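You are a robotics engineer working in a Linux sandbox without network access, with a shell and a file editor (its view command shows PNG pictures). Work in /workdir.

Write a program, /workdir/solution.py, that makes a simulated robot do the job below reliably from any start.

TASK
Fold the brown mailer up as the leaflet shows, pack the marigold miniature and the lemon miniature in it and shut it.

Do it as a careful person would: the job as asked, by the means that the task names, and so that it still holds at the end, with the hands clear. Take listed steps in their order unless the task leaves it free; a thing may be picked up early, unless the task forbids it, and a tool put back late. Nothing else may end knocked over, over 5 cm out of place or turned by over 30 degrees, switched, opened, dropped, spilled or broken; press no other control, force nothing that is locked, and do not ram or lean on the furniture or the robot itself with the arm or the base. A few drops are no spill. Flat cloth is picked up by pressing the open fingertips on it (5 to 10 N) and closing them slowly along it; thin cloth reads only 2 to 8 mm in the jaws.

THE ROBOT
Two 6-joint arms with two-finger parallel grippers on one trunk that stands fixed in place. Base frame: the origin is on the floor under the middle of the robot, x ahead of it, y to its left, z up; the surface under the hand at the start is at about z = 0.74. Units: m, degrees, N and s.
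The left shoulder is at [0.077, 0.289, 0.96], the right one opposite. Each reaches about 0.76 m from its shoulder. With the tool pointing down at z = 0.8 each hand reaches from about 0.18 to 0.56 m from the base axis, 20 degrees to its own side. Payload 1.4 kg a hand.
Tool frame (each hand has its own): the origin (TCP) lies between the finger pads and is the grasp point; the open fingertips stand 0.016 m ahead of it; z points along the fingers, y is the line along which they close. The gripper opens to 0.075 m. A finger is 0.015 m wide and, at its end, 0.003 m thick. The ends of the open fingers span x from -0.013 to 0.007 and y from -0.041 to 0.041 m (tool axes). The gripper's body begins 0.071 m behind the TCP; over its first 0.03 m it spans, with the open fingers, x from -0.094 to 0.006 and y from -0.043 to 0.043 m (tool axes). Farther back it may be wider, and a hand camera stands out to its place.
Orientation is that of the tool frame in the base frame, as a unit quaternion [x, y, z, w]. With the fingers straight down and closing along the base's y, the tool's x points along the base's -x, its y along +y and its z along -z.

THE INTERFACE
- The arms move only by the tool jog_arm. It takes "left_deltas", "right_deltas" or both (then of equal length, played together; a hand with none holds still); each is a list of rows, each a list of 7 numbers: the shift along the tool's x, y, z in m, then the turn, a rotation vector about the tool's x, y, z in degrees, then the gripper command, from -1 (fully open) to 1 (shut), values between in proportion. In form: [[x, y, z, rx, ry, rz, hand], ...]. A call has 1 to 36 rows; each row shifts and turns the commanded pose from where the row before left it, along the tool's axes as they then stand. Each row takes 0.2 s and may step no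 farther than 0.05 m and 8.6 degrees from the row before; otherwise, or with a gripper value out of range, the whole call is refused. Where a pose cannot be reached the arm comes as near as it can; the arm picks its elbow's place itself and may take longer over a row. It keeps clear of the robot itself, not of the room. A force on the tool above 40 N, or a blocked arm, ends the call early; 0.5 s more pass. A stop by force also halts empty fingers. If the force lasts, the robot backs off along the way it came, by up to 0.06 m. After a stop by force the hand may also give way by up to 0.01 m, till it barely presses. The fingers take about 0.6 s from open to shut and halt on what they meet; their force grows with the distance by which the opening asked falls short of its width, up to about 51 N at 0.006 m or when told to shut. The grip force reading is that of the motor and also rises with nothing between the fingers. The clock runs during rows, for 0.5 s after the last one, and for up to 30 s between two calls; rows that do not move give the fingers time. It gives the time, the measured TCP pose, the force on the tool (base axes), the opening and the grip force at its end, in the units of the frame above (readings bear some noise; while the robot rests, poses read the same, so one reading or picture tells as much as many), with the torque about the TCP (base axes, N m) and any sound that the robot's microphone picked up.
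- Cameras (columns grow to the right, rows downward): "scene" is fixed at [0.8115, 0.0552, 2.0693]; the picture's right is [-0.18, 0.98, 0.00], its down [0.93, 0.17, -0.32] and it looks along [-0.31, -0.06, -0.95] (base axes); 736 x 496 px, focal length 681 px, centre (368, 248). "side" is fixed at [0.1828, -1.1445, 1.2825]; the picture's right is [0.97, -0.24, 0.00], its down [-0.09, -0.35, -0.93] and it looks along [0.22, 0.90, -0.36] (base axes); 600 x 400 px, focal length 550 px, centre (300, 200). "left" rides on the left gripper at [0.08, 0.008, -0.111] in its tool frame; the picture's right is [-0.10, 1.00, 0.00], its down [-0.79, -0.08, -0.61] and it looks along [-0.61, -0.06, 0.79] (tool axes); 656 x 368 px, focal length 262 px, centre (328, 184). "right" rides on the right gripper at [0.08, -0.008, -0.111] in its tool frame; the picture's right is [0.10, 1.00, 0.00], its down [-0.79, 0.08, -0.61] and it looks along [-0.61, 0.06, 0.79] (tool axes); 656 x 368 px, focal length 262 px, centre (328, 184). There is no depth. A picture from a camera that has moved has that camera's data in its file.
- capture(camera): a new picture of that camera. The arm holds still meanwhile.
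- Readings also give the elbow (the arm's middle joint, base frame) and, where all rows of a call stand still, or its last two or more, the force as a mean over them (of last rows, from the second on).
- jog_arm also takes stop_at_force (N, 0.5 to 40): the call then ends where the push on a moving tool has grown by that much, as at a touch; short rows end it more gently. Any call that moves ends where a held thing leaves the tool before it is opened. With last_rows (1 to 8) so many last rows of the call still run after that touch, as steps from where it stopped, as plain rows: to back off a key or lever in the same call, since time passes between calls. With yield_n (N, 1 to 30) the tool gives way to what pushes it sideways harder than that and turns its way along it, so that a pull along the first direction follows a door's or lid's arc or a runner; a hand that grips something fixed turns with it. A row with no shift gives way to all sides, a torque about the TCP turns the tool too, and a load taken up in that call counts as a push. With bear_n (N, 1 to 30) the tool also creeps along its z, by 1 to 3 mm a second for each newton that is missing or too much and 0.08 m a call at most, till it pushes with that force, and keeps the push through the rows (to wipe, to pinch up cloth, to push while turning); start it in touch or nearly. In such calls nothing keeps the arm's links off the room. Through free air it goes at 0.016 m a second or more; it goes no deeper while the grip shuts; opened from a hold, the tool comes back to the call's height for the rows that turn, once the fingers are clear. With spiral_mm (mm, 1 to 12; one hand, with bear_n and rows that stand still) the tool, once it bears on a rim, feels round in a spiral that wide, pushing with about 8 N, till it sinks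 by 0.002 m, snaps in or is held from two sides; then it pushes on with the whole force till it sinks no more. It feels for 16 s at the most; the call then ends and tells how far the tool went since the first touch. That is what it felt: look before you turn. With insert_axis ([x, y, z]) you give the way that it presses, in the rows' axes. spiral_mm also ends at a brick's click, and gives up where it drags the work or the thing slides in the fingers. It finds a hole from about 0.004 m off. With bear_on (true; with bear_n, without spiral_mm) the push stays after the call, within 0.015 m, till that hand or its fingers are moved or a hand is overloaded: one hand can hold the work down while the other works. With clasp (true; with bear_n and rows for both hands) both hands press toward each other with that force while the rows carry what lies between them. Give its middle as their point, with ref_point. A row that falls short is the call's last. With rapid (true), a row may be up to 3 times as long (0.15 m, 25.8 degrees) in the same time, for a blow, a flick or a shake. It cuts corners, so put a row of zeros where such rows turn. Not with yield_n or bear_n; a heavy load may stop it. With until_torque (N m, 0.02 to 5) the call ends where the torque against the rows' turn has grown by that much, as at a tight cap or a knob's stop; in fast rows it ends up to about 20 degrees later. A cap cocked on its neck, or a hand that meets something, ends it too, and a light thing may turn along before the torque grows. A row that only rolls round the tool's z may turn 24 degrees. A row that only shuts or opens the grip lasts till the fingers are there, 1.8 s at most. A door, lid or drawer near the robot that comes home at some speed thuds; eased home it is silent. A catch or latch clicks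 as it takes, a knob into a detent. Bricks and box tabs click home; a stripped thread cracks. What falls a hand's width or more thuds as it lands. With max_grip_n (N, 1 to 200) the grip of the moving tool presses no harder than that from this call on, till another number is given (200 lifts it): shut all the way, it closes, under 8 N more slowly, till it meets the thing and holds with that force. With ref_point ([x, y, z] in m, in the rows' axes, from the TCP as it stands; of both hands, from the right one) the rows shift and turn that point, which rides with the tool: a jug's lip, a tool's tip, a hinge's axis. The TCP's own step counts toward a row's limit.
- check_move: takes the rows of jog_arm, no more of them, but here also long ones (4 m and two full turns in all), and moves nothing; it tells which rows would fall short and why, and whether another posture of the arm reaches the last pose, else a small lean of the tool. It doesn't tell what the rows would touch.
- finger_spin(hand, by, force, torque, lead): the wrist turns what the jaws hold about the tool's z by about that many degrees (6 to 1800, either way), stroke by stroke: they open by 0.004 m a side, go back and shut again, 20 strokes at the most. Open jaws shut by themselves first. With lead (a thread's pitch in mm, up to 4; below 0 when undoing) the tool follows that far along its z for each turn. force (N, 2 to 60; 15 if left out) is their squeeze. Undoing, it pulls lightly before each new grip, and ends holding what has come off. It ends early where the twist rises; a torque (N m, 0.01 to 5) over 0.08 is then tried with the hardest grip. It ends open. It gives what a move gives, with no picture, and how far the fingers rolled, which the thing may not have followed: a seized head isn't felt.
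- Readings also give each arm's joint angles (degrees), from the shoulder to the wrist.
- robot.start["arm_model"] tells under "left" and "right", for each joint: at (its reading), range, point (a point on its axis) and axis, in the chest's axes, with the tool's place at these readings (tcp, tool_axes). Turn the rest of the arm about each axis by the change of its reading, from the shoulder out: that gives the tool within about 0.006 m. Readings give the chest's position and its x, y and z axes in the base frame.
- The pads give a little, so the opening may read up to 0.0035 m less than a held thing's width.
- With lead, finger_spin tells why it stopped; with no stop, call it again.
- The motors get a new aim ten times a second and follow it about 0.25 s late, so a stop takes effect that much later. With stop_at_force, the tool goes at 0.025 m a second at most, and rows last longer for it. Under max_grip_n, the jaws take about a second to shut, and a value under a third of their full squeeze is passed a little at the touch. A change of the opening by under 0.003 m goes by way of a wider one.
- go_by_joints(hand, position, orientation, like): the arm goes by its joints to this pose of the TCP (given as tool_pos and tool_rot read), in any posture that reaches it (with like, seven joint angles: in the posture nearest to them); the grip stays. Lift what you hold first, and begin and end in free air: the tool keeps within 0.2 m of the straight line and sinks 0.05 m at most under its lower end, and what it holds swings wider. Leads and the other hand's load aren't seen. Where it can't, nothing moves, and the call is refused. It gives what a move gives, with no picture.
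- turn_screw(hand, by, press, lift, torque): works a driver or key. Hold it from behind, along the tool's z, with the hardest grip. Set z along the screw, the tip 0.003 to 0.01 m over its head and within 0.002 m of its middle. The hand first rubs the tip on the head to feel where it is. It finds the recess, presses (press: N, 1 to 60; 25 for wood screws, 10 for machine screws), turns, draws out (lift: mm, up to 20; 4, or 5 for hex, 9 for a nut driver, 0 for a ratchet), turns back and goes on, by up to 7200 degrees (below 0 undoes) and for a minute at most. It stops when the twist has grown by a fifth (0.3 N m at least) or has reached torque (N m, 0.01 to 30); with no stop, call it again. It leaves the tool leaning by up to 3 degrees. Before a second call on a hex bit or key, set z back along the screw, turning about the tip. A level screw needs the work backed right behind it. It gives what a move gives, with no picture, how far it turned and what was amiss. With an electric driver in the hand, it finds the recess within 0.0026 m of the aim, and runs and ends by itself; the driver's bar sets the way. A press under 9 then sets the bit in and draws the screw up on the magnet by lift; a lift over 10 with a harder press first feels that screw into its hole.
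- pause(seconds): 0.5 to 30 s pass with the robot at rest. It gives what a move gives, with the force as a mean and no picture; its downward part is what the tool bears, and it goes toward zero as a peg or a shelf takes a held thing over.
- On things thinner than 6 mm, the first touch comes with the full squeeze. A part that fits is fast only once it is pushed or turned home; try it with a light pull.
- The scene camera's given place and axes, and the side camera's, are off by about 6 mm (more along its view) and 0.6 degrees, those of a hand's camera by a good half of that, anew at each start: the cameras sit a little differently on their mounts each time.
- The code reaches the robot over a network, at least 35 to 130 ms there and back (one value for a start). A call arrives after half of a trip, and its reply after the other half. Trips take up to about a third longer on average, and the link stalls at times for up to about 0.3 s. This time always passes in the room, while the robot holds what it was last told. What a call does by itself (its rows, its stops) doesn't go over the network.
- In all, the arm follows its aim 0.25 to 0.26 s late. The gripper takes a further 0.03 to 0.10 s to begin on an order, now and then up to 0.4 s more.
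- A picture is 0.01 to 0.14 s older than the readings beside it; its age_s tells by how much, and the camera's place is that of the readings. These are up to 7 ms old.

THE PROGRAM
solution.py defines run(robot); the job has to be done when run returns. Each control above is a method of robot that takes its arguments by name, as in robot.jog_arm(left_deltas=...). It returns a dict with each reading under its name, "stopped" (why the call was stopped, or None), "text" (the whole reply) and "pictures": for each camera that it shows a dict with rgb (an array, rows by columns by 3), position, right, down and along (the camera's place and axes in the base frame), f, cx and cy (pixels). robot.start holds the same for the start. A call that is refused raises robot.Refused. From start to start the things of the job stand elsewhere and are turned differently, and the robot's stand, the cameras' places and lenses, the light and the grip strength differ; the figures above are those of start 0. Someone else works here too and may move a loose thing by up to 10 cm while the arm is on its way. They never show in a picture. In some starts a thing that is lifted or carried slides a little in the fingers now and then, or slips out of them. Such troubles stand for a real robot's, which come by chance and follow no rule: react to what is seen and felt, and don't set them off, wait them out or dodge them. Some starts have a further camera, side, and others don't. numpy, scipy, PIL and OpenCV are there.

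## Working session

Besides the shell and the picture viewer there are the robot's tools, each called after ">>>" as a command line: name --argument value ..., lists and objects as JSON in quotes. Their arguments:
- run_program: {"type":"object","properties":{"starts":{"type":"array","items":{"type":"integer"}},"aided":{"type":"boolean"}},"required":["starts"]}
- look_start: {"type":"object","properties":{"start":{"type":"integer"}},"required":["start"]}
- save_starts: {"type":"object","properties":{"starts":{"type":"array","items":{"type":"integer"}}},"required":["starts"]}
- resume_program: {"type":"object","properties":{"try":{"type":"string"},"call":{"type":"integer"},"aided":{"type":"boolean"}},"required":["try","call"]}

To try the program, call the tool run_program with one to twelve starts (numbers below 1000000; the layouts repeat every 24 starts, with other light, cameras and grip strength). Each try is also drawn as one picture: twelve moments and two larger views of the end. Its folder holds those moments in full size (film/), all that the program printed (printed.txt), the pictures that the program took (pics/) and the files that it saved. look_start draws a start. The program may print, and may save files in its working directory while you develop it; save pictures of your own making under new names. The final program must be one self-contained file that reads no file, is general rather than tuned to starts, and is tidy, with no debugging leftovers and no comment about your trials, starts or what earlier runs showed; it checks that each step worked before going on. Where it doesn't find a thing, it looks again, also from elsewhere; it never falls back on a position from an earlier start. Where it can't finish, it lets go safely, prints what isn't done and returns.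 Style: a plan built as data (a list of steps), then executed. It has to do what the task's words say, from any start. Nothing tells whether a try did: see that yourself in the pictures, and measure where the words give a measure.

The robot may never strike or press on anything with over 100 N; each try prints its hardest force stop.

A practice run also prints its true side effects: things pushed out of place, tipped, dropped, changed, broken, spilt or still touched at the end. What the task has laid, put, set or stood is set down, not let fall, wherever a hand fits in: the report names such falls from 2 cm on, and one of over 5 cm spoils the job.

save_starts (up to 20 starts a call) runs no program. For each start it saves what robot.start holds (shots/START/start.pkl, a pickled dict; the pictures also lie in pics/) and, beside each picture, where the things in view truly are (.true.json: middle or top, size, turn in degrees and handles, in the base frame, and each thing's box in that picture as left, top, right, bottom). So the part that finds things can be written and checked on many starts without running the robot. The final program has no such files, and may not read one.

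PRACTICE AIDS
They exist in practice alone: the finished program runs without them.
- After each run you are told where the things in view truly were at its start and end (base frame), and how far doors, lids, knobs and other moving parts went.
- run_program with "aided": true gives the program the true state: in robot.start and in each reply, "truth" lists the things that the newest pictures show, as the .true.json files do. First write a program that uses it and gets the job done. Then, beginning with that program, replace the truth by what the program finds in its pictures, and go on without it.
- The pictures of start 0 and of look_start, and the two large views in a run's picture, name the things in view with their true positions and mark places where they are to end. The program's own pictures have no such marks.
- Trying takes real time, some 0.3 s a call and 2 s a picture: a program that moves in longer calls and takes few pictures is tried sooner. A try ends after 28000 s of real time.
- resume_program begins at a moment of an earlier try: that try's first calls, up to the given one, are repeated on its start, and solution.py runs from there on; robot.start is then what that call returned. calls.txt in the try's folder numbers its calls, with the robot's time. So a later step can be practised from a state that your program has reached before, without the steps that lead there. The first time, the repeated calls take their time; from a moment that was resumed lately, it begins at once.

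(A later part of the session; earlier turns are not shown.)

```bash
cd /workdir && ls && wc -l src/*.py && cat s.sh seg.sh o.sh && ls runs | tail -30
```

```text
avg.py
build.py
dev
fitarm.py
fitkp.py
geo.py
last.sh
mont.py
o.sh
off
pics
runs
s.sh
seg.sh
shots
solution.py
src
start0
survey.py
top.py
v
z.py
  387 src/1_arm.py
   98 src/2_mailer.py
  245 src/3_see.py
  134 src/4_watch.py
  379 src/5_fold.py
  208 src/6_pack.py
  174 src/7_lid.py
   69 src/8_job.py
 1694 total
#!/bin/bash
n=${1:-$(ls /workdir/runs | tail -1 | cut -c1-3)}
date +%T; for d in /workdir/runs/${n}_*; do echo "### $(basename $d)"; grep -E "${2:-^==|^Trouble|GAVE|CRASH|STOP|>>|TROUBLE|NOT MET|REFUSED|gauge|^ left|^ right}" $d/out.txt | cut -c1-170; done
#!/bin/bash
# seg.sh run from-regex to-regex [drop] [width]: lines after the first match of from, up to the first following match of to
awk -v a="$2" -v b="$3" 'f{print; if($0~b) exit} !f&&$0~a{f=1}' /workdir/runs/$1/out.txt | grep -v -E "${4:-feel<|stand_by}" | sed -E 's/<(fold_side|fold_ears|fold_back|fold_wing|shut_lid|fold_tuck|stand_up)//; s/  +/ /g' | cut -c1-${5:-130}
#!/bin/bash
# o.sh [pattern to drop] [width] [lines] [run]
n=${4:-$(ls /workdir/runs | tail -1 | cut -c1-3)}
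for d in /workdir/runs/${n}_*; do echo "#### $(basename $d)"; grep -v -E "${1:-zzzz}" $d/out.txt | cut -c1-${2:-150} | tail -${3:-70}; done
065_start4
066_start4
067_start4
068_start4
069_start4
070_start4
071_start4
072_start4
073_start0
073_start1
073_start10
073_start15
073_start16
073_start2
073_start3
073_start5
073_start7
073_start9
074_start25
074_start30
074_start32
074_start34
074_start35
074_start36
074_start37
074_start38
074_start41
074_start42
074_start43
074_start44
```

```bash
cd /workdir && cat src/0_*.py 2>/dev/null; cat src/1_arm.py
```

```text
"""Fold the brown mailer, pack the two miniatures in it and shut it.

Places on the mailer are in millimetres in its own frame: u runs along it, v toward the lid and z up
from the table. For the left hand u is mirrored, so one set of moves serves both sides.
"""
import re
from collections import namedtuple
from contextlib import contextmanager

import cv2
import numpy as np
from scipy.linalg import block_diag
from scipy.optimize import least_squares
from scipy.spatial import cKDTree
from scipy.spatial.transform import Rotation

TABLE = 0.74
UP = np.array([0.0, 0, 1])


class Trouble(Exception):
    """A move did not go as meant."""


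class Slip(Trouble):
    """What the jaws carried has left them."""


# ---------------------------------------------------------------- geometry

def vec(*numbers):
    return np.array(numbers, float)


def unit(v):
    return np.asarray(v, float) / np.linalg.norm(v)


def cos_sin(degrees):
    return np.cos(np.radians(degrees)), np.sin(np.radians(degrees))


def wrap(degrees):
    return (degrees + 180) % 360 - 180


def turn_by(rotvec):
    """The matrix of a rotation vector in degrees."""
    return cv2.Rodrigues(np.radians(np.asarray(rotvec, float)))[0]


def turn_of(matrix):
    """The rotation vector, in degrees, of a matrix."""
    return np.degrees(Rotation.from_matrix(matrix).as_rotvec())


def yawed(degrees):
    return turn_by([0, 0, degrees])


def attitude(lean_u, lean_v, heading):
    """Tool axes: fingers down, camera toward the heading, and then the wrist leant toward +u and +v."""
    return turn_by([-lean_v, lean_u, 0]) @ yawed(heading) @ np.diag([1.0, -1, -1])


class Frame(dict):
    """A place on the table: x, y and yaw."""

    @property
    def centre(self):
        return vec(self["x"], self["y"], TABLE)

    @property
    def axes(self):
        return yawed(self["yaw"])

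    def toward(self, goal, share):
        return Frame(x=self["x"] + share * (goal["x"] - self["x"]), y=self["y"] + share * (goal["y"] - self["y"]),
                     yaw=self["yaw"] + share * wrap(goal["yaw"] - self["yaw"]))

    def near(self, other, distance, degrees):
        return np.linalg.norm(other.centre - self.centre) < distance and abs(wrap(other["yaw"] - self["yaw"])) < degrees


# ---------------------------------------------------------------- the arms

LIMITS = np.array([[-148, 173], [-88, 118], [34, 175], [-88, 88], [2, 178], [-118, 118]], float)
STIFFNESS = vec(300, 450, 250, 13, 15, 15)           # N m per radian
FRICTION = vec(0.08, 0.2, 0.12, 0.58, 0.62, 0.65)    # degrees that a joint trails its command
PLAY = vec(0.1, 0.07, 0.04, 0.12, 0.16, 0.15)        # degrees that it trails its own reading
SAG = vec(0, 0, 0.11, 0.45, 0.42, 0)                 # degrees per N m that it gives unseen
LINKS = np.array([[0.02, 0, 0], [0, 0, 0.264], [-0.06, 0, 0.245], [0, 0, 0.0733], [0, 0, 0], [0.044, 0, 0.167]])
TIP = vec(0, 0, 0.016)

Arm = namedtuple("Arm", "position axes joints joint_axes")


def forward(sign, q):
    """The arm's pose at the joint angles q; sign is 1 for the left arm and -1 for the right."""
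    local = np.array([[0, 0, -sign], [0, 1, 0], [0, 1, 0], [0, 1, 0], [-sign, 0, 0], [0, 0, -sign]], float)
    position, axes, joints, joint_axes = vec(0.06, sign * 0.3, 0.96), np.eye(3), [], []
    for axis, angle, link in zip(local, q - vec(0, 0, 0, 0, 90, 0), LINKS):
        joints.append(position)
        joint_axes.append(axes @ axis)
        axes = axes @ turn_by(axis * angle)
        position = position + axes @ link
    return Arm(position, axes, np.array(joints), np.array(joint_axes))


def inverse(sign, position, axes):
    """Joint angles for a tool pose; they lie beyond the limits where it is out of reach."""
    wrist = position - axes @ LINKS[5] - vec(0.06, sign * 0.3, 0.96)
    azimuth = np.degrees(np.arctan2(wrist[1], wrist[0]))
    local = yawed(-azimuth) @ axes
    sway = np.degrees(np.arcsin(-local[1, 2]))
    pitch = np.degrees(np.arctan2(local[0, 2], local[2, 2])) % 360
    rest = (turn_by([0, pitch, 0]) @ turn_by([sway, 0, 0])).T @ local
    roll = np.degrees(np.arctan2(rest[1, 0], rest[0, 0]))
    c, s = cos_sin(pitch)
    out, up = np.hypot(wrist[0], wrist[1]) - 0.02 - 0.0733 * s, wrist[2] - 0.0733 * c
    upper, fore, span = 0.264, np.hypot(0.06, 0.245), np.hypot(out, up)
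    stretch = (span ** 2 - upper ** 2 - fore ** 2) / (2 * upper * fore)
    bend = np.arccos(np.clip(stretch, -1, 1)) - max(stretch - 1, 0)
    shoulder = np.degrees(np.arctan2(out, up) - np.arctan2(fore * np.sin(bend), upper + fore * np.cos(bend)))
    elbow = np.degrees(bend + np.arctan2(0.06, 0.245))
    return vec(-sign * azimuth, shoulder, elbow, pitch - shoulder - elbow, 90 - sign * sway, -sign * roll)


def torques(arm, point, force):
    return (np.cross(point - arm.joints, force) * arm.joint_axes).sum(1)


def sag(sign, q):
    """How far the arm's weight bends each joint beyond its reading."""
    arm = forward(sign, q)
    masses = ((0.9, arm.joints[2:4].mean(0), 3), (0.8, arm.joints[3] / 4 + arm.joints[4] * 3 / 4, 4),
              (0.7, arm.position + arm.axes @ vec(-0.035, 0, -0.09), 6))
    return SAG * sum(torques(arm, point, vec(0, 0, -9.81 * mass)) * (np.arange(6) < n) for mass, point, n in masses)


# A fingertip place in the frame that the hand works in. lean: see attitude; gap: the opening; jaw: 1 or -1 puts the
# inner or outer fingertip there instead of their middle; push: the force to exert there, in N.
At = namedtuple("At", "u v z lean gap jaw push", defaults=(0, 0, (0, 0, 0)))
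Pose = namedtuple("Pose", "position axes gap")

FAST, BRISK, SLOW, CREEP = 0.035, 0.02, 0.008, 0.005    # metres in a row


class Link:
    """The robot and its latest readings."""

    def __init__(self, robot):
        self.robot, self.readings, self.clicks, self.hands = robot, dict(robot.start), 0, []

    def call(self, control, **arguments):
        try:
            reply = getattr(self.robot, control)(**arguments)
        except self.robot.Refused as refusal:
            raise Trouble(str(refusal))
        self.readings.update(reply)
        self.clicks += reply["text"].count("click")
        return reply

    def wait(self, seconds):
        self.call("pause", seconds=seconds)

    def play(self, paths, carrying=False, **options):
        """Lead each hand through its list of poses, one pose a row, all hands together."""
        paths = {hand: [hand.within_reach(pose) for pose in poses] for hand, poses in paths.items()}
        while paths:
            length = min(36, max(map(len, paths.values())))
            paths = {hand: poses + poses[-1:] * (length - len(poses)) for hand, poses in paths.items()}
            rows = {hand.name + "_deltas": [hand.row_to(pose) for pose in poses[:length]] for hand, poses in paths.items()}
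            reply = self.call("jog_arm", **rows, **options)
            stop = reply["stopped"] or ("a pose was out of reach" if "out of reach" in reply["text"] else "")
            if not stop:
                paths = {hand: poses[length:] for hand, poses in paths.items() if poses[length:]}
            elif "held thing" in stop and not carrying:    # card that springs from the jaws; both hands must aim anew
                row = re.search(r"row (\d+)", stop)
                paths = {hand: paths[hand][int(row[1]) - 1 if row else 0:] if hand in paths else [hand.wanted] * 2 for hand in self.hands}
                for hand, poses in paths.items():
                    hand.sent, hand.wanted = hand.reading, poses[0]
            else:
                for hand in self.hands:
                    hand.start_afresh()
                raise Slip(stop) if "held thing" in stop else Trouble(stop)


class Hand:
    """One arm, moved by where its fingers truly are rather than by where they are read."""

    def __init__(self, link, name, frame):
        self.link, self.name, self.frame = link, name, frame
        self.sign = 1 if name == "left" else -1
        self.gap, self.held, self.load = 75, None, None
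        self.forget_calibration()
        link.hands.append(self)

    def forget_calibration(self):
        self.offsets, self.shift, self.mount = np.zeros(6), np.zeros(3), np.zeros(6)
        self.start_afresh()

    def start_afresh(self):
        self.drag = np.zeros(6)    # -1 to 1: the way that each joint last moved
        self.trim = np.zeros(3)
        self.sent = self.reading
        self.wanted = self.pose

    @property
    def reading(self):
        readings = self.link.readings
        return vec(*readings[self.name + "_tool_pos"]), Rotation.from_quat(readings[self.name + "_tool_rot"]).as_matrix()

    @property
    def joints(self):
        """The joint angles, corrected for all but the calibration."""
        q = inverse(self.sign, *self.reading)
        return q + sag(self.sign, q) - PLAY * self.drag

    @property
    def arm(self):
        arm = forward(self.sign, self.joints + self.offsets)
        return arm._replace(position=arm.position + self.shift, joints=arm.joints + self.shift)

    @property
    def pose(self):
        return Pose(*self.arm[:2], self.gap)

    @property
    def opening(self):
        return 1000 * self.link.readings[self.name + "_opening"]

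    @property
    def force(self):
        return vec(*self.link.readings[self.name + "_ft_force"])

    @property
    def fingertips(self):
        pose = self.pose
        return pose.position + pose.axes @ TIP

    @property
    def tip(self):
        """The fingertips' place in the frame that the hand works in."""
        return 1000 * self.frame.axes.T @ (self.fingertips - self.frame.centre) * vec(-self.sign, 1, 1)

    def joints_for(self, pose):
        return inverse(self.sign, pose.position + self.trim - self.shift, pose.axes) - self.offsets

    def margin(self, place):
        """Degrees left to the nearest joint limit there; below 0 it is out of reach."""
        q = self.joints_for(self.pose_at(place))
        return min((q - LIMITS[:, 0]).min(), (LIMITS[:, 1] - q).min())

    def within_reach(self, pose):
        """The pose, with the tool leant about its fingertips by as little as lets the arm reach it."""
        def leant(turn):
            axes = turn_by(turn) @ pose.axes
            return Pose(pose.position + (pose.axes - axes) @ TIP, axes, pose.gap)

        turn = np.zeros(3)
        while np.linalg.norm(turn) < 12:
            margin = self.margin(leant(turn))
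            if margin > 3:
                return leant(turn)
            slope = vec(*(self.margin(leant(turn + nudge)) for nudge in np.eye(3) / 10)) - margin
            turn = (np.linalg.norm(turn) + 0.5) * unit(turn + 0.5 * unit(slope + 1e-9))
        raise Trouble(f"the {self.name} hand cannot reach that far")

    def row_to(self, pose):
        """The row that brings the fingers to a pose, leading them by what friction and weight hold back."""
        q = self.joints_for(pose)
        self.drag = np.clip(self.drag + 1.5 * (q - self.joints_for(self.wanted)) / FRICTION, -1, 1)
        position, axes = forward(self.sign, q - sag(self.sign, q) + (FRICTION + PLAY) * self.drag)[:2]
        before, before_axes = self.sent
        shift, turn = before_axes.T @ (position - before), turn_of(before_axes.T @ axes)
        share = 1 / max(1, np.linalg.norm(shift) / 0.048, np.linalg.norm(turn) / 8.3)
        self.sent = before + before_axes @ shift * share, before_axes @ turn_by(turn * share)
        self.wanted, self.gap = pose, pose.gap
        return [float(number) for number in (*shift * share, *turn * share, 1 - 2 * pose.gap / 75)]

    def pose_at(self, at, frame=None):
        if isinstance(at, Pose):
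            return at
        side, frame = -self.sign, frame or self.frame
        lean_u, lean_v, heading = at.lean
        axes = frame.axes @ attitude(side * lean_u, lean_v, heading if side > 0 else 180 - heading)
        tip = frame.centre + frame.axes @ vec(side * at.u, at.v, at.z) / 1000
        position = tip - axes @ (TIP + vec(0, side * at.jaw * at.gap / 2000, 0))
        return self.pushing(Pose(position, axes, at.gap), frame.axes @ (vec(*at.push) * vec(side, 1, 1)))

    def swung(self, at, pivot, rotvec):
        """The pose at a place after a turn about a pivot; the push is not turned."""
        mirror, axes = vec(-self.sign, 1, 1), self.frame.axes
        pose, pivot = self.pose_at(at._replace(push=(0, 0, 0))), self.frame.centre + axes @ (pivot * mirror) / 1000
        turn = turn_by(axes @ (-self.sign * mirror * rotvec))
        return self.pushing(Pose(pivot + turn @ (pose.position - pivot), turn @ pose.axes, at.gap), axes @ (mirror * at.push))

    @contextmanager
    def working_in(self, frame):
        usual, self.frame = self.frame, frame
        try:
            yield
        finally:
            self.frame = usual

    def pushing(self, pose, force):
        """The pose to ask for so that the fingertips, held at the given one, exert the force."""
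        if not np.any(force):
            return pose
        q = inverse(self.sign, pose.position - self.shift, pose.axes)
        load = torques(forward(self.sign, q), pose.position + pose.axes @ TIP - self.shift, force)
        arm = forward(self.sign, q + np.degrees(load / STIFFNESS))
        return Pose(arm.position + self.shift, arm.axes, pose.gap)

    def upright(self, tip, force=0, heading=180, gap=0):
        """The pose with the fingertips at a point of the robot's frame that leans least toward the shoulder."""
        inward = unit(vec(0.06, self.sign * 0.3) - tip[:2])
        for lean in range(0, 50, 2):
            axes = attitude(*lean * inward, heading)
            pose = Pose(tip - axes @ TIP, axes, gap)
            if self.margin(pose) > 6:
                break
        return self.pushing(pose, force)

    def path(self, places, step, turn=6):
        """Poses along straight lines through the places; the tool turns the way that the joints allow."""
        poses, last = [], self.wanted
        for goal in map(self.pose_at, places):
            q0, q1 = (inverse(self.sign, pose.position - self.shift, pose.axes) for pose in (last, goal))
            sweep = [forward(self.sign, q0 + (q1 - q0) * t).axes for t in np.linspace(0, 1, 7)]
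            swing = 6 * max(np.linalg.norm(turn_of(a.T @ b)) for a, b in zip(sweep, sweep[1:]))
            shift = goal.position - last.position
            n = int(np.ceil(max(np.linalg.norm(shift) / step, swing / turn, 0.5)))
            poses += [Pose(last.position + shift * t, forward(self.sign, q0 + (q1 - q0) * t).axes, goal.gap)
                      for t in np.arange(1, n + 1) / n]
            last = goal
        return poses

    def go(self, *places, step=BRISK, turn=6, **options):
        self.link.play({self: self.path(places, step, turn)}, **options)

    def settle(self):
        """In free air: trim away what the fingertips still miss their place by."""
        wanted = self.wanted
        miss = wanted.position + wanted.axes @ TIP - self.fingertips
        self.trim = self.trim + miss
        self.wanted = wanted._replace(position=wanted.position - miss)

    def grip(self, gap, **options):
        self.link.play({self: [self.wanted._replace(gap=gap)] * 4}, **options)

    def check_pinch(self):
        if self.opening < 0.4:
            raise Trouble("the jaws caught no card")

    def feel(self, u, v, lean, gap=0, level=0):
        """Lower the fingertips till they bear on something at about that level; gives the height to ask for to just touch it."""
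        self.go(At(u, v, level + 15, lean, gap), step=0.012)
        self.settle()
        self.go(At(u, v, level + 8, lean, gap), step=CREEP)
        free, droop = self.force[2], self.tip[2] - level - 8
        for z in level + np.arange(3.5, -9, -2.2):
            self.go(At(u, v, z, lean, gap), step=CREEP)
            load, short = self.force[2] - free, self.tip[2] - droop - z
            if load > 3 or (load > 1 and short > 1):
                return z + max(short, 0) + 0.1 * load
        raise Trouble("felt nothing under the fingers")

    def hold_down(self, u, v, lean, gap=0, force=17):
        self.feel(u, v, lean, gap)
        self.held = At(*self.tip, lean, gap)
        self.go(self.held._replace(push=(0, 0, -force)), step=CREEP)

    def ease_off(self):
        self.go(self.held, self.held._replace(z=self.held.z + 12), step=SLOW)

    def withdraw(self):
        """From anywhere: loosen the jaws, draw back along the fingers and go out to the arm's own side."""
        self.start_afresh()
        self.grip(min(self.opening + 20, 75) if self.opening > 0.4 else 0, max_grip_n=200)
        pose = self.wanted
        ways = [pose._replace(position=pose.position - back * pose.axes[:, 2] + 0.02 * UP) for back in (0.09, 0.07, 0.05, 0.03)]
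        self.go(next((way for way in ways if self.margin(way) > 3), pose), step=0.012)
        x, y, z = self.wanted.position
        out = vec(np.clip(x, 0.36, 0.47), self.sign * max(self.sign * y, 0.26), max(z, TABLE + 0.14))
        self.go(Pose(out, attitude(0, 20 * self.sign, 180), pose.gap), step=0.015)
```

```bash
cd /workdir && cat src/2_mailer.py src/4_watch.py src/8_job.py
```

```text
# ---------------------------------------------------------------- the mailer

def mirrored(outline):
    return [(-u, v) for u, v in reversed(outline)]


def symmetric(outline):
    return outline + mirrored(outline)


# parent: the panel that it hangs on; hinge: a point of the crease; axis: about which it folds up
Panel = namedtuple("Panel", "parent hinge axis outline")


def blank():
    ear = [(88.3, 55.5), (135, 55.5), (138, 59), (138, 89.5), (112, 104.5), (88.3, 105.8)]
    wing = [(82.4, 108.5), (95, 112.5), (106, 121), (116, 133), (123, 144), (128.5, 156), (128.5, 192), (82.4, 208.5)]
    tabs = [(149.5, -51.5), (202, -48.5), (202, -41), (203.6, -39), (203.6, -18), (202, -16)]
    panels = {
        "base": Panel(None, (0, 0), (0, 0), symmetric([(90.8, -53.5), (90.8, 53.5)])),
        "front": Panel("base", (0, -53.5), (-1, 0),
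                       symmetric([(0.1, -96.2), (7.4, -99.3), (10.5, -106.7), (88.3, -106.7), (88.3, -53.5)])),
        "back": Panel("base", (0, 53.5), (1, 0), symmetric([(88.3, 53.5), (88.3, 107.6)])),
        "lid": Panel("back", (0, 107.6), (1, 0), symmetric([(82.4, 107.6), (82.4, 212.1)])),
        "tuck": Panel("lid", (0, 212.1), (1, 0),
                      symmetric([(78.5, 212.1), (78.5, 242), (76.3, 249), (71.7, 255.2), (66, 259.2), (59, 261)])),
    }
    for side, sign in (("right", 1), ("left", -1)):
        for name, parent, u, outline in (
                ("front ear", "front", 88.3, [(u, -v) for u, v in reversed(ear)]),
                ("back ear", "back", 88.3, ear),
                ("wing", "lid", 82.4, wing),
                ("outer", "base", 90.8, [(90.8, -54.3), (144.9, -54.3), (144.9, 54.3), (90.8, 54.3)]),
                ("top", side + " outer", 144.9, [(144.9, -52), (149.5, -51.5), (149.5, 51.5), (144.9, 52)]),
                ("inner", side + " top", 149.5, tabs + [(u, -v) for u, v in reversed(tabs)])):
            panels[f"{side} {name}"] = Panel(parent, (sign * u, 0), (0, -sign), outline if sign > 0 else mirrored(outline))
    return panels


def rim_of(outline, spacing=5):
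    """Points along an outline, each with the outline's direction there."""
    corners, points = np.array(outline, float), []
    for a, b in zip(corners, np.roll(corners, -1, 0)):
        n = max(1, round(np.linalg.norm(b - a) / spacing))
        points += [(*(a + (b - a) * (i + 0.5) / n), *unit(b - a)) for i in range(n)]
    return np.array(points)


def panel_map():
    """The number of the panel at each millimetre of the flat blank; -1 beside it."""
    numbers = np.full((2 * MAP_HALF + 1,) * 2, -1, np.int8)
    for number, panel in enumerate(PANELS.values()):
        cv2.fillPoly(numbers, [np.round((np.array(panel.outline) + MAP_HALF) * 8).astype(np.int32)], number, shift=3)
    return numbers


PANELS = blank()
RIM = np.vstack([rim_of(panel.outline) for panel in PANELS.values()])
OWNER = np.concatenate([[number] * len(rim_of(panel.outline)) for number, panel in enumerate(PANELS.values())])
MAP_HALF = 270
PANEL_MAP = panel_map()


class Mailer(Frame):
    """What is known of the mailer: x, y, yaw, the angle of each crease (0 is flat), and whether it
    is lying on its back wall and lid rather than standing on its base."""

    def __init__(self, known=()):
        super().__init__(dict.fromkeys(("x", "y", "yaw", "lying", *PANELS), 0.0), **dict(known))

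    def placings(self):
        """For each panel the matrix that takes its flat (u, v, 1) into the robot's frame."""
        placed = {None: (self.axes / 1000, self.centre + vec(0, 0, 0.00075))}
        for name, panel in PANELS.items():
            axes, origin = placed[panel.parent]
            hinge, fold = vec(*panel.hinge, 0), turn_by(vec(*panel.axis, 0) * self[name])
            if name == "base":
                hinge, fold = vec(0, 53.5, 0), turn_by([-self["lying"] * self["back"], 0, 0])
            placed[name] = axes @ fold, origin + axes @ (hinge - fold @ hinge)
        return np.array([np.column_stack([placed[name][0][:, :2], placed[name][1]]) for name in PANELS])

    def outlines(self):
        return [np.array(panel.outline) @ placing[:, :2].T + placing[:, 2] for panel, placing in zip(PANELS.values(), self.placings())]

    def height(self, panel):
        """How high the panel's highest point stands, in mm."""
        return 1000 * (self.outlines()[list(PANELS).index(panel)][:, 2].max() - TABLE)

    def but(self, **changes):
        return Mailer({**self, **changes})


def rim_points(placings, along=0):
    """The points along all the panels' outlines, in the robot's frame."""
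    placings, flat = placings[OWNER], RIM[:, :2] + along * RIM[:, 2:]
    return placings[..., 0] * flat[:, :1] + placings[..., 1] * flat[:, 1:] + placings[..., 2]



# ---------------------------------------------------------------- knowing where things are

HOME = Frame(x=0.415, y=0, yaw=-90)
SURVEY = (At(110, -40, 90, (10, 10, 15)), At(150, -50, 130, (-20, 0, 15)), At(170, -30, 120, (-10, -50, 300)),
          At(70, -70, 90, (50, -10, 270)), At(90, 0, 80, (0, -10, 270)), At(150, -70, 90, (50, 10, 195)),
          At(60, -50, 120, (30, -40, 225)), At(0, -10, 100, (-20, -30, 240)), At(70, 0, 130, (50, 10, 180)))
REST = At(400, -120, 215, (0, 0, 270))
TUCKED_IN = At(120, -115, 215, (0, 0, 270))
STANDBY = At(210, -20, 115, (26, -10, -90))


class Watcher:
    """The robot with its hands and cameras, and what it knows of the mailer."""

    def __init__(self, robot):
        self.link, self.mailer = Link(robot), Mailer()
        self.left, self.right = self.hands = [Hand(self.link, name, self.mailer) for name in ("left", "right")]
        self.fixed = {name: None for name in ("scene", "side") if name in robot.start["pictures"]}
        self.calibrated = False

    def other(self, hand):
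        return self.right if hand is self.left else self.left

    def together(self, moves, step=BRISK, **options):
        self.link.play({hand: hand.path(places, step) for hand, places in moves.items()}, **options)

    def rest(self, place=REST):
        self.together({hand: [hand.pose_at(place, HOME)] for hand in self.hands}, step=FAST)

    def stand_by(self, *hands):
        self.together({hand: [hand.pose_at(STANDBY, HOME)] for hand in hands or self.hands}, step=0.03)

    def view(self, camera):
        view = View(self.link.call("capture", camera=camera)["pictures"][camera])
        if self.fixed.get(camera):
            view.place(*self.fixed[camera], 0.03, 0.0003)
        for hand in self.hands:
            if hand.name == camera:
                position, axes = hand.reading
                view.mounted = axes.T @ (view.position - position), axes.T @ view.axes
                view.place(*camera_of(hand, hand.joints, view.mounted, hand.offsets, hand.shift, hand.mount), 0.2, 0.001)
            view.hide(solids_of(hand, hand.name == camera))
        return view

    def find_blank(self):
        for place in (REST, TUCKED_IN):
            self.rest(place)
            view = self.view("scene")
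            share, found = read_mailer([view], find_shape(view, self.mailer), ())
            if share > 0.5:
                self.mailer.update(found, lying=1)
                return view
        raise Trouble("found no flat mailer")

    def survey(self, hand):
        """Calibrate an arm by looking at the flat blank in several postures."""
        sightings = []
        for place in SURVEY:
            hand.go(hand.pose_at(place, HOME), step=FAST)
            view = self.view(hand.name)
            view.place(*view.nominal, 5, 0.02)
            share, information = aim_camera(view, self.mailer, (14, 6, 6, 3)[min(len(sightings), 3)])
            if share > 0.55:
                noise = np.linalg.inv(information + 1e-6 * np.eye(6)) + np.diag(vec(0.12, 0.12, 0.12, 0.0005, 0.0005, 0.0005) ** 2)
                sightings.append((hand.joints, view.mounted, view.position, view.axes, np.linalg.cholesky(np.linalg.inv(noise)).T / 1.5))
                calibrate(hand, sightings)
                hand.wanted = hand.pose
        hand.go(hand.pose_at(REST, HOME), step=FAST)
        if len(sightings) < 6:
            raise Trouble(f"the {hand.name} camera made out too little of the mailer")
        share, seen = read_mailer([self.view("scene")], self.mailer, ())
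        if share < 0.5 or not seen.near(self.mailer, 0.003, 1):
            raise Trouble("the mailer was moved meanwhile")

    def calibrate_all(self):
        self.fixed = dict.fromkeys(self.fixed)
        for hand in self.hands:
            hand.forget_calibration()
        view = self.find_blank()
        self.rest()
        view.place(*view.nominal, 0.6, vec(0.006, 0.006, 0.012))
        fit_mailer([view], self.mailer, {}, (5, 4, 3, 3))
        self.fixed["scene"] = view.position, view.axes
        if "side" in self.fixed:
            view = self.view("side")
            view.place(*view.nominal, 0.8, vec(0.02, 0.02, 0.008))
            aim_camera(view, self.mailer, 2.5)
            self.fixed["side"] = view.position, view.axes
        for hand in self.hands:
            self.survey(hand)
        self.calibrated = True

    def views(self):
        """Pictures from the fixed cameras and from the hands that are well above the table."""
        return [self.view(camera) for camera in (*self.fixed, *(hand.name for hand in self.hands if hand.tip[2] > 50))]

    def look(self, *creases):
        """Measure the mailer's place and the named creases; where it does not fit as expected, search for it."""
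        self.share, found = search_mailer(self.views(), self.mailer, creases)
        if self.share < 0.5:
            raise Trouble("the mailer is not to be made out")
        self.mailer.update(found)

    @contextmanager
    def held(self, hand, take, leave, *creases):
        """One hand holds the mailer while the other works; after a trouble, that one is drawn out first."""
        taken_at = Frame(self.mailer)
        take(hand)
        try:
            self.look(*creases)
            if not self.mailer.near(taken_at, 0.015, 7):
                raise Trouble("the mailer has moved")
            yield
        except Trouble:
            self.other(hand).withdraw()
            raise
        finally:
            with hand.working_in(taken_at):
                leave(hand)

    def require(self, crease, low, high=180):
        if not low <= self.mailer[crease] <= high:
            raise Trouble(f"the {crease} crease stands at {self.mailer[crease]:.0f} degrees")

    def raise_until(self, panel, height, move, look):
        """Repeat a move till a panel is seen to stand so high."""
        for _ in range(3):
            if self.mailer.height(panel) < height:
                move()
                look()
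        if self.mailer.height(panel) < height:
            raise Trouble(f"the {panel} panel does not stay up")


# ---------------------------------------------------------------- the plan

class Job(Shutter):
    def let_go(self):
        """Set down what is carried, release what is held and draw both hands clear."""
        for hand in self.hands:
            if self.holds_miniature(hand):
                hand.start_afresh()
                u, v, z = hand.tip
                if u < 150 and self.locked:
                    self.carry(hand, dict(u=u, v=v - 4, z=78), dict(u=190, v=-25, z=78))
                self.put_aside(hand)
            hand.load = None
            hand.withdraw()
        self.rest()

    def recover(self):
        self.let_go()
        if self.calibrated:
            self.look("back", "lid", "front")
            if not self.mailer["lying"] and self.mailer["lid"] < 30:
                self.face_mailer("back", "lid", "front")

    def attempt(self, step):
        for tried in range(TRIES):
            try:
                if tried:
                    self.recover()
                step.action(self, *step.arguments)
                return True
            except Trouble as trouble:
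                print(f"Trouble in trying to {step.what}: {trouble}")
        return False


Step = namedtuple("Step", "what action arguments", defaults=((),))
TRIES = 4
PLAN = [
    Step("find the mailer and calibrate the arms on it", Job.calibrate_all),
    Step("move the marigold miniature out of the way", Job.set_aside, ("marigold",)),
    Step("move the lemon miniature out of the way", Job.set_aside, ("lemon",)),
    Step("fold the back wall", Job.fold_back),
    Step("stand the mailer on its base", Job.stand_up),
    Step("fold the front wall", Job.fold_front),
    Step("fold the right ears in", Job.fold_ears, ("right",)),
    Step("fold the left ears in", Job.fold_ears, ("left",)),
    Step("roll and lock the left wall", Job.fold_side, ("left",)),
    Step("roll and lock the right wall", Job.fold_side, ("right",)),
    Step("pack the marigold miniature", Job.pack, ("marigold",)),
    Step("pack the lemon miniature", Job.pack, ("lemon",)),
    Step("fold the left wing", Job.fold_wing, ("left",)),
    Step("fold the right wing", Job.fold_wing, ("right",)),
    Step("fold the tuck flap", Job.fold_tuck),
    Step("shut the lid", Job.shut_lid),
]


def run(robot):
    job = Job(robot)
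    for number, step in enumerate(PLAN):
        if not job.attempt(step):
            print("Not done: " + "; ".join(step.what for step in PLAN[number:]))
            break
    try:
        job.let_go()
    except Trouble as trouble:
        print(f"The hands could not be drawn clear: {trouble}")
```

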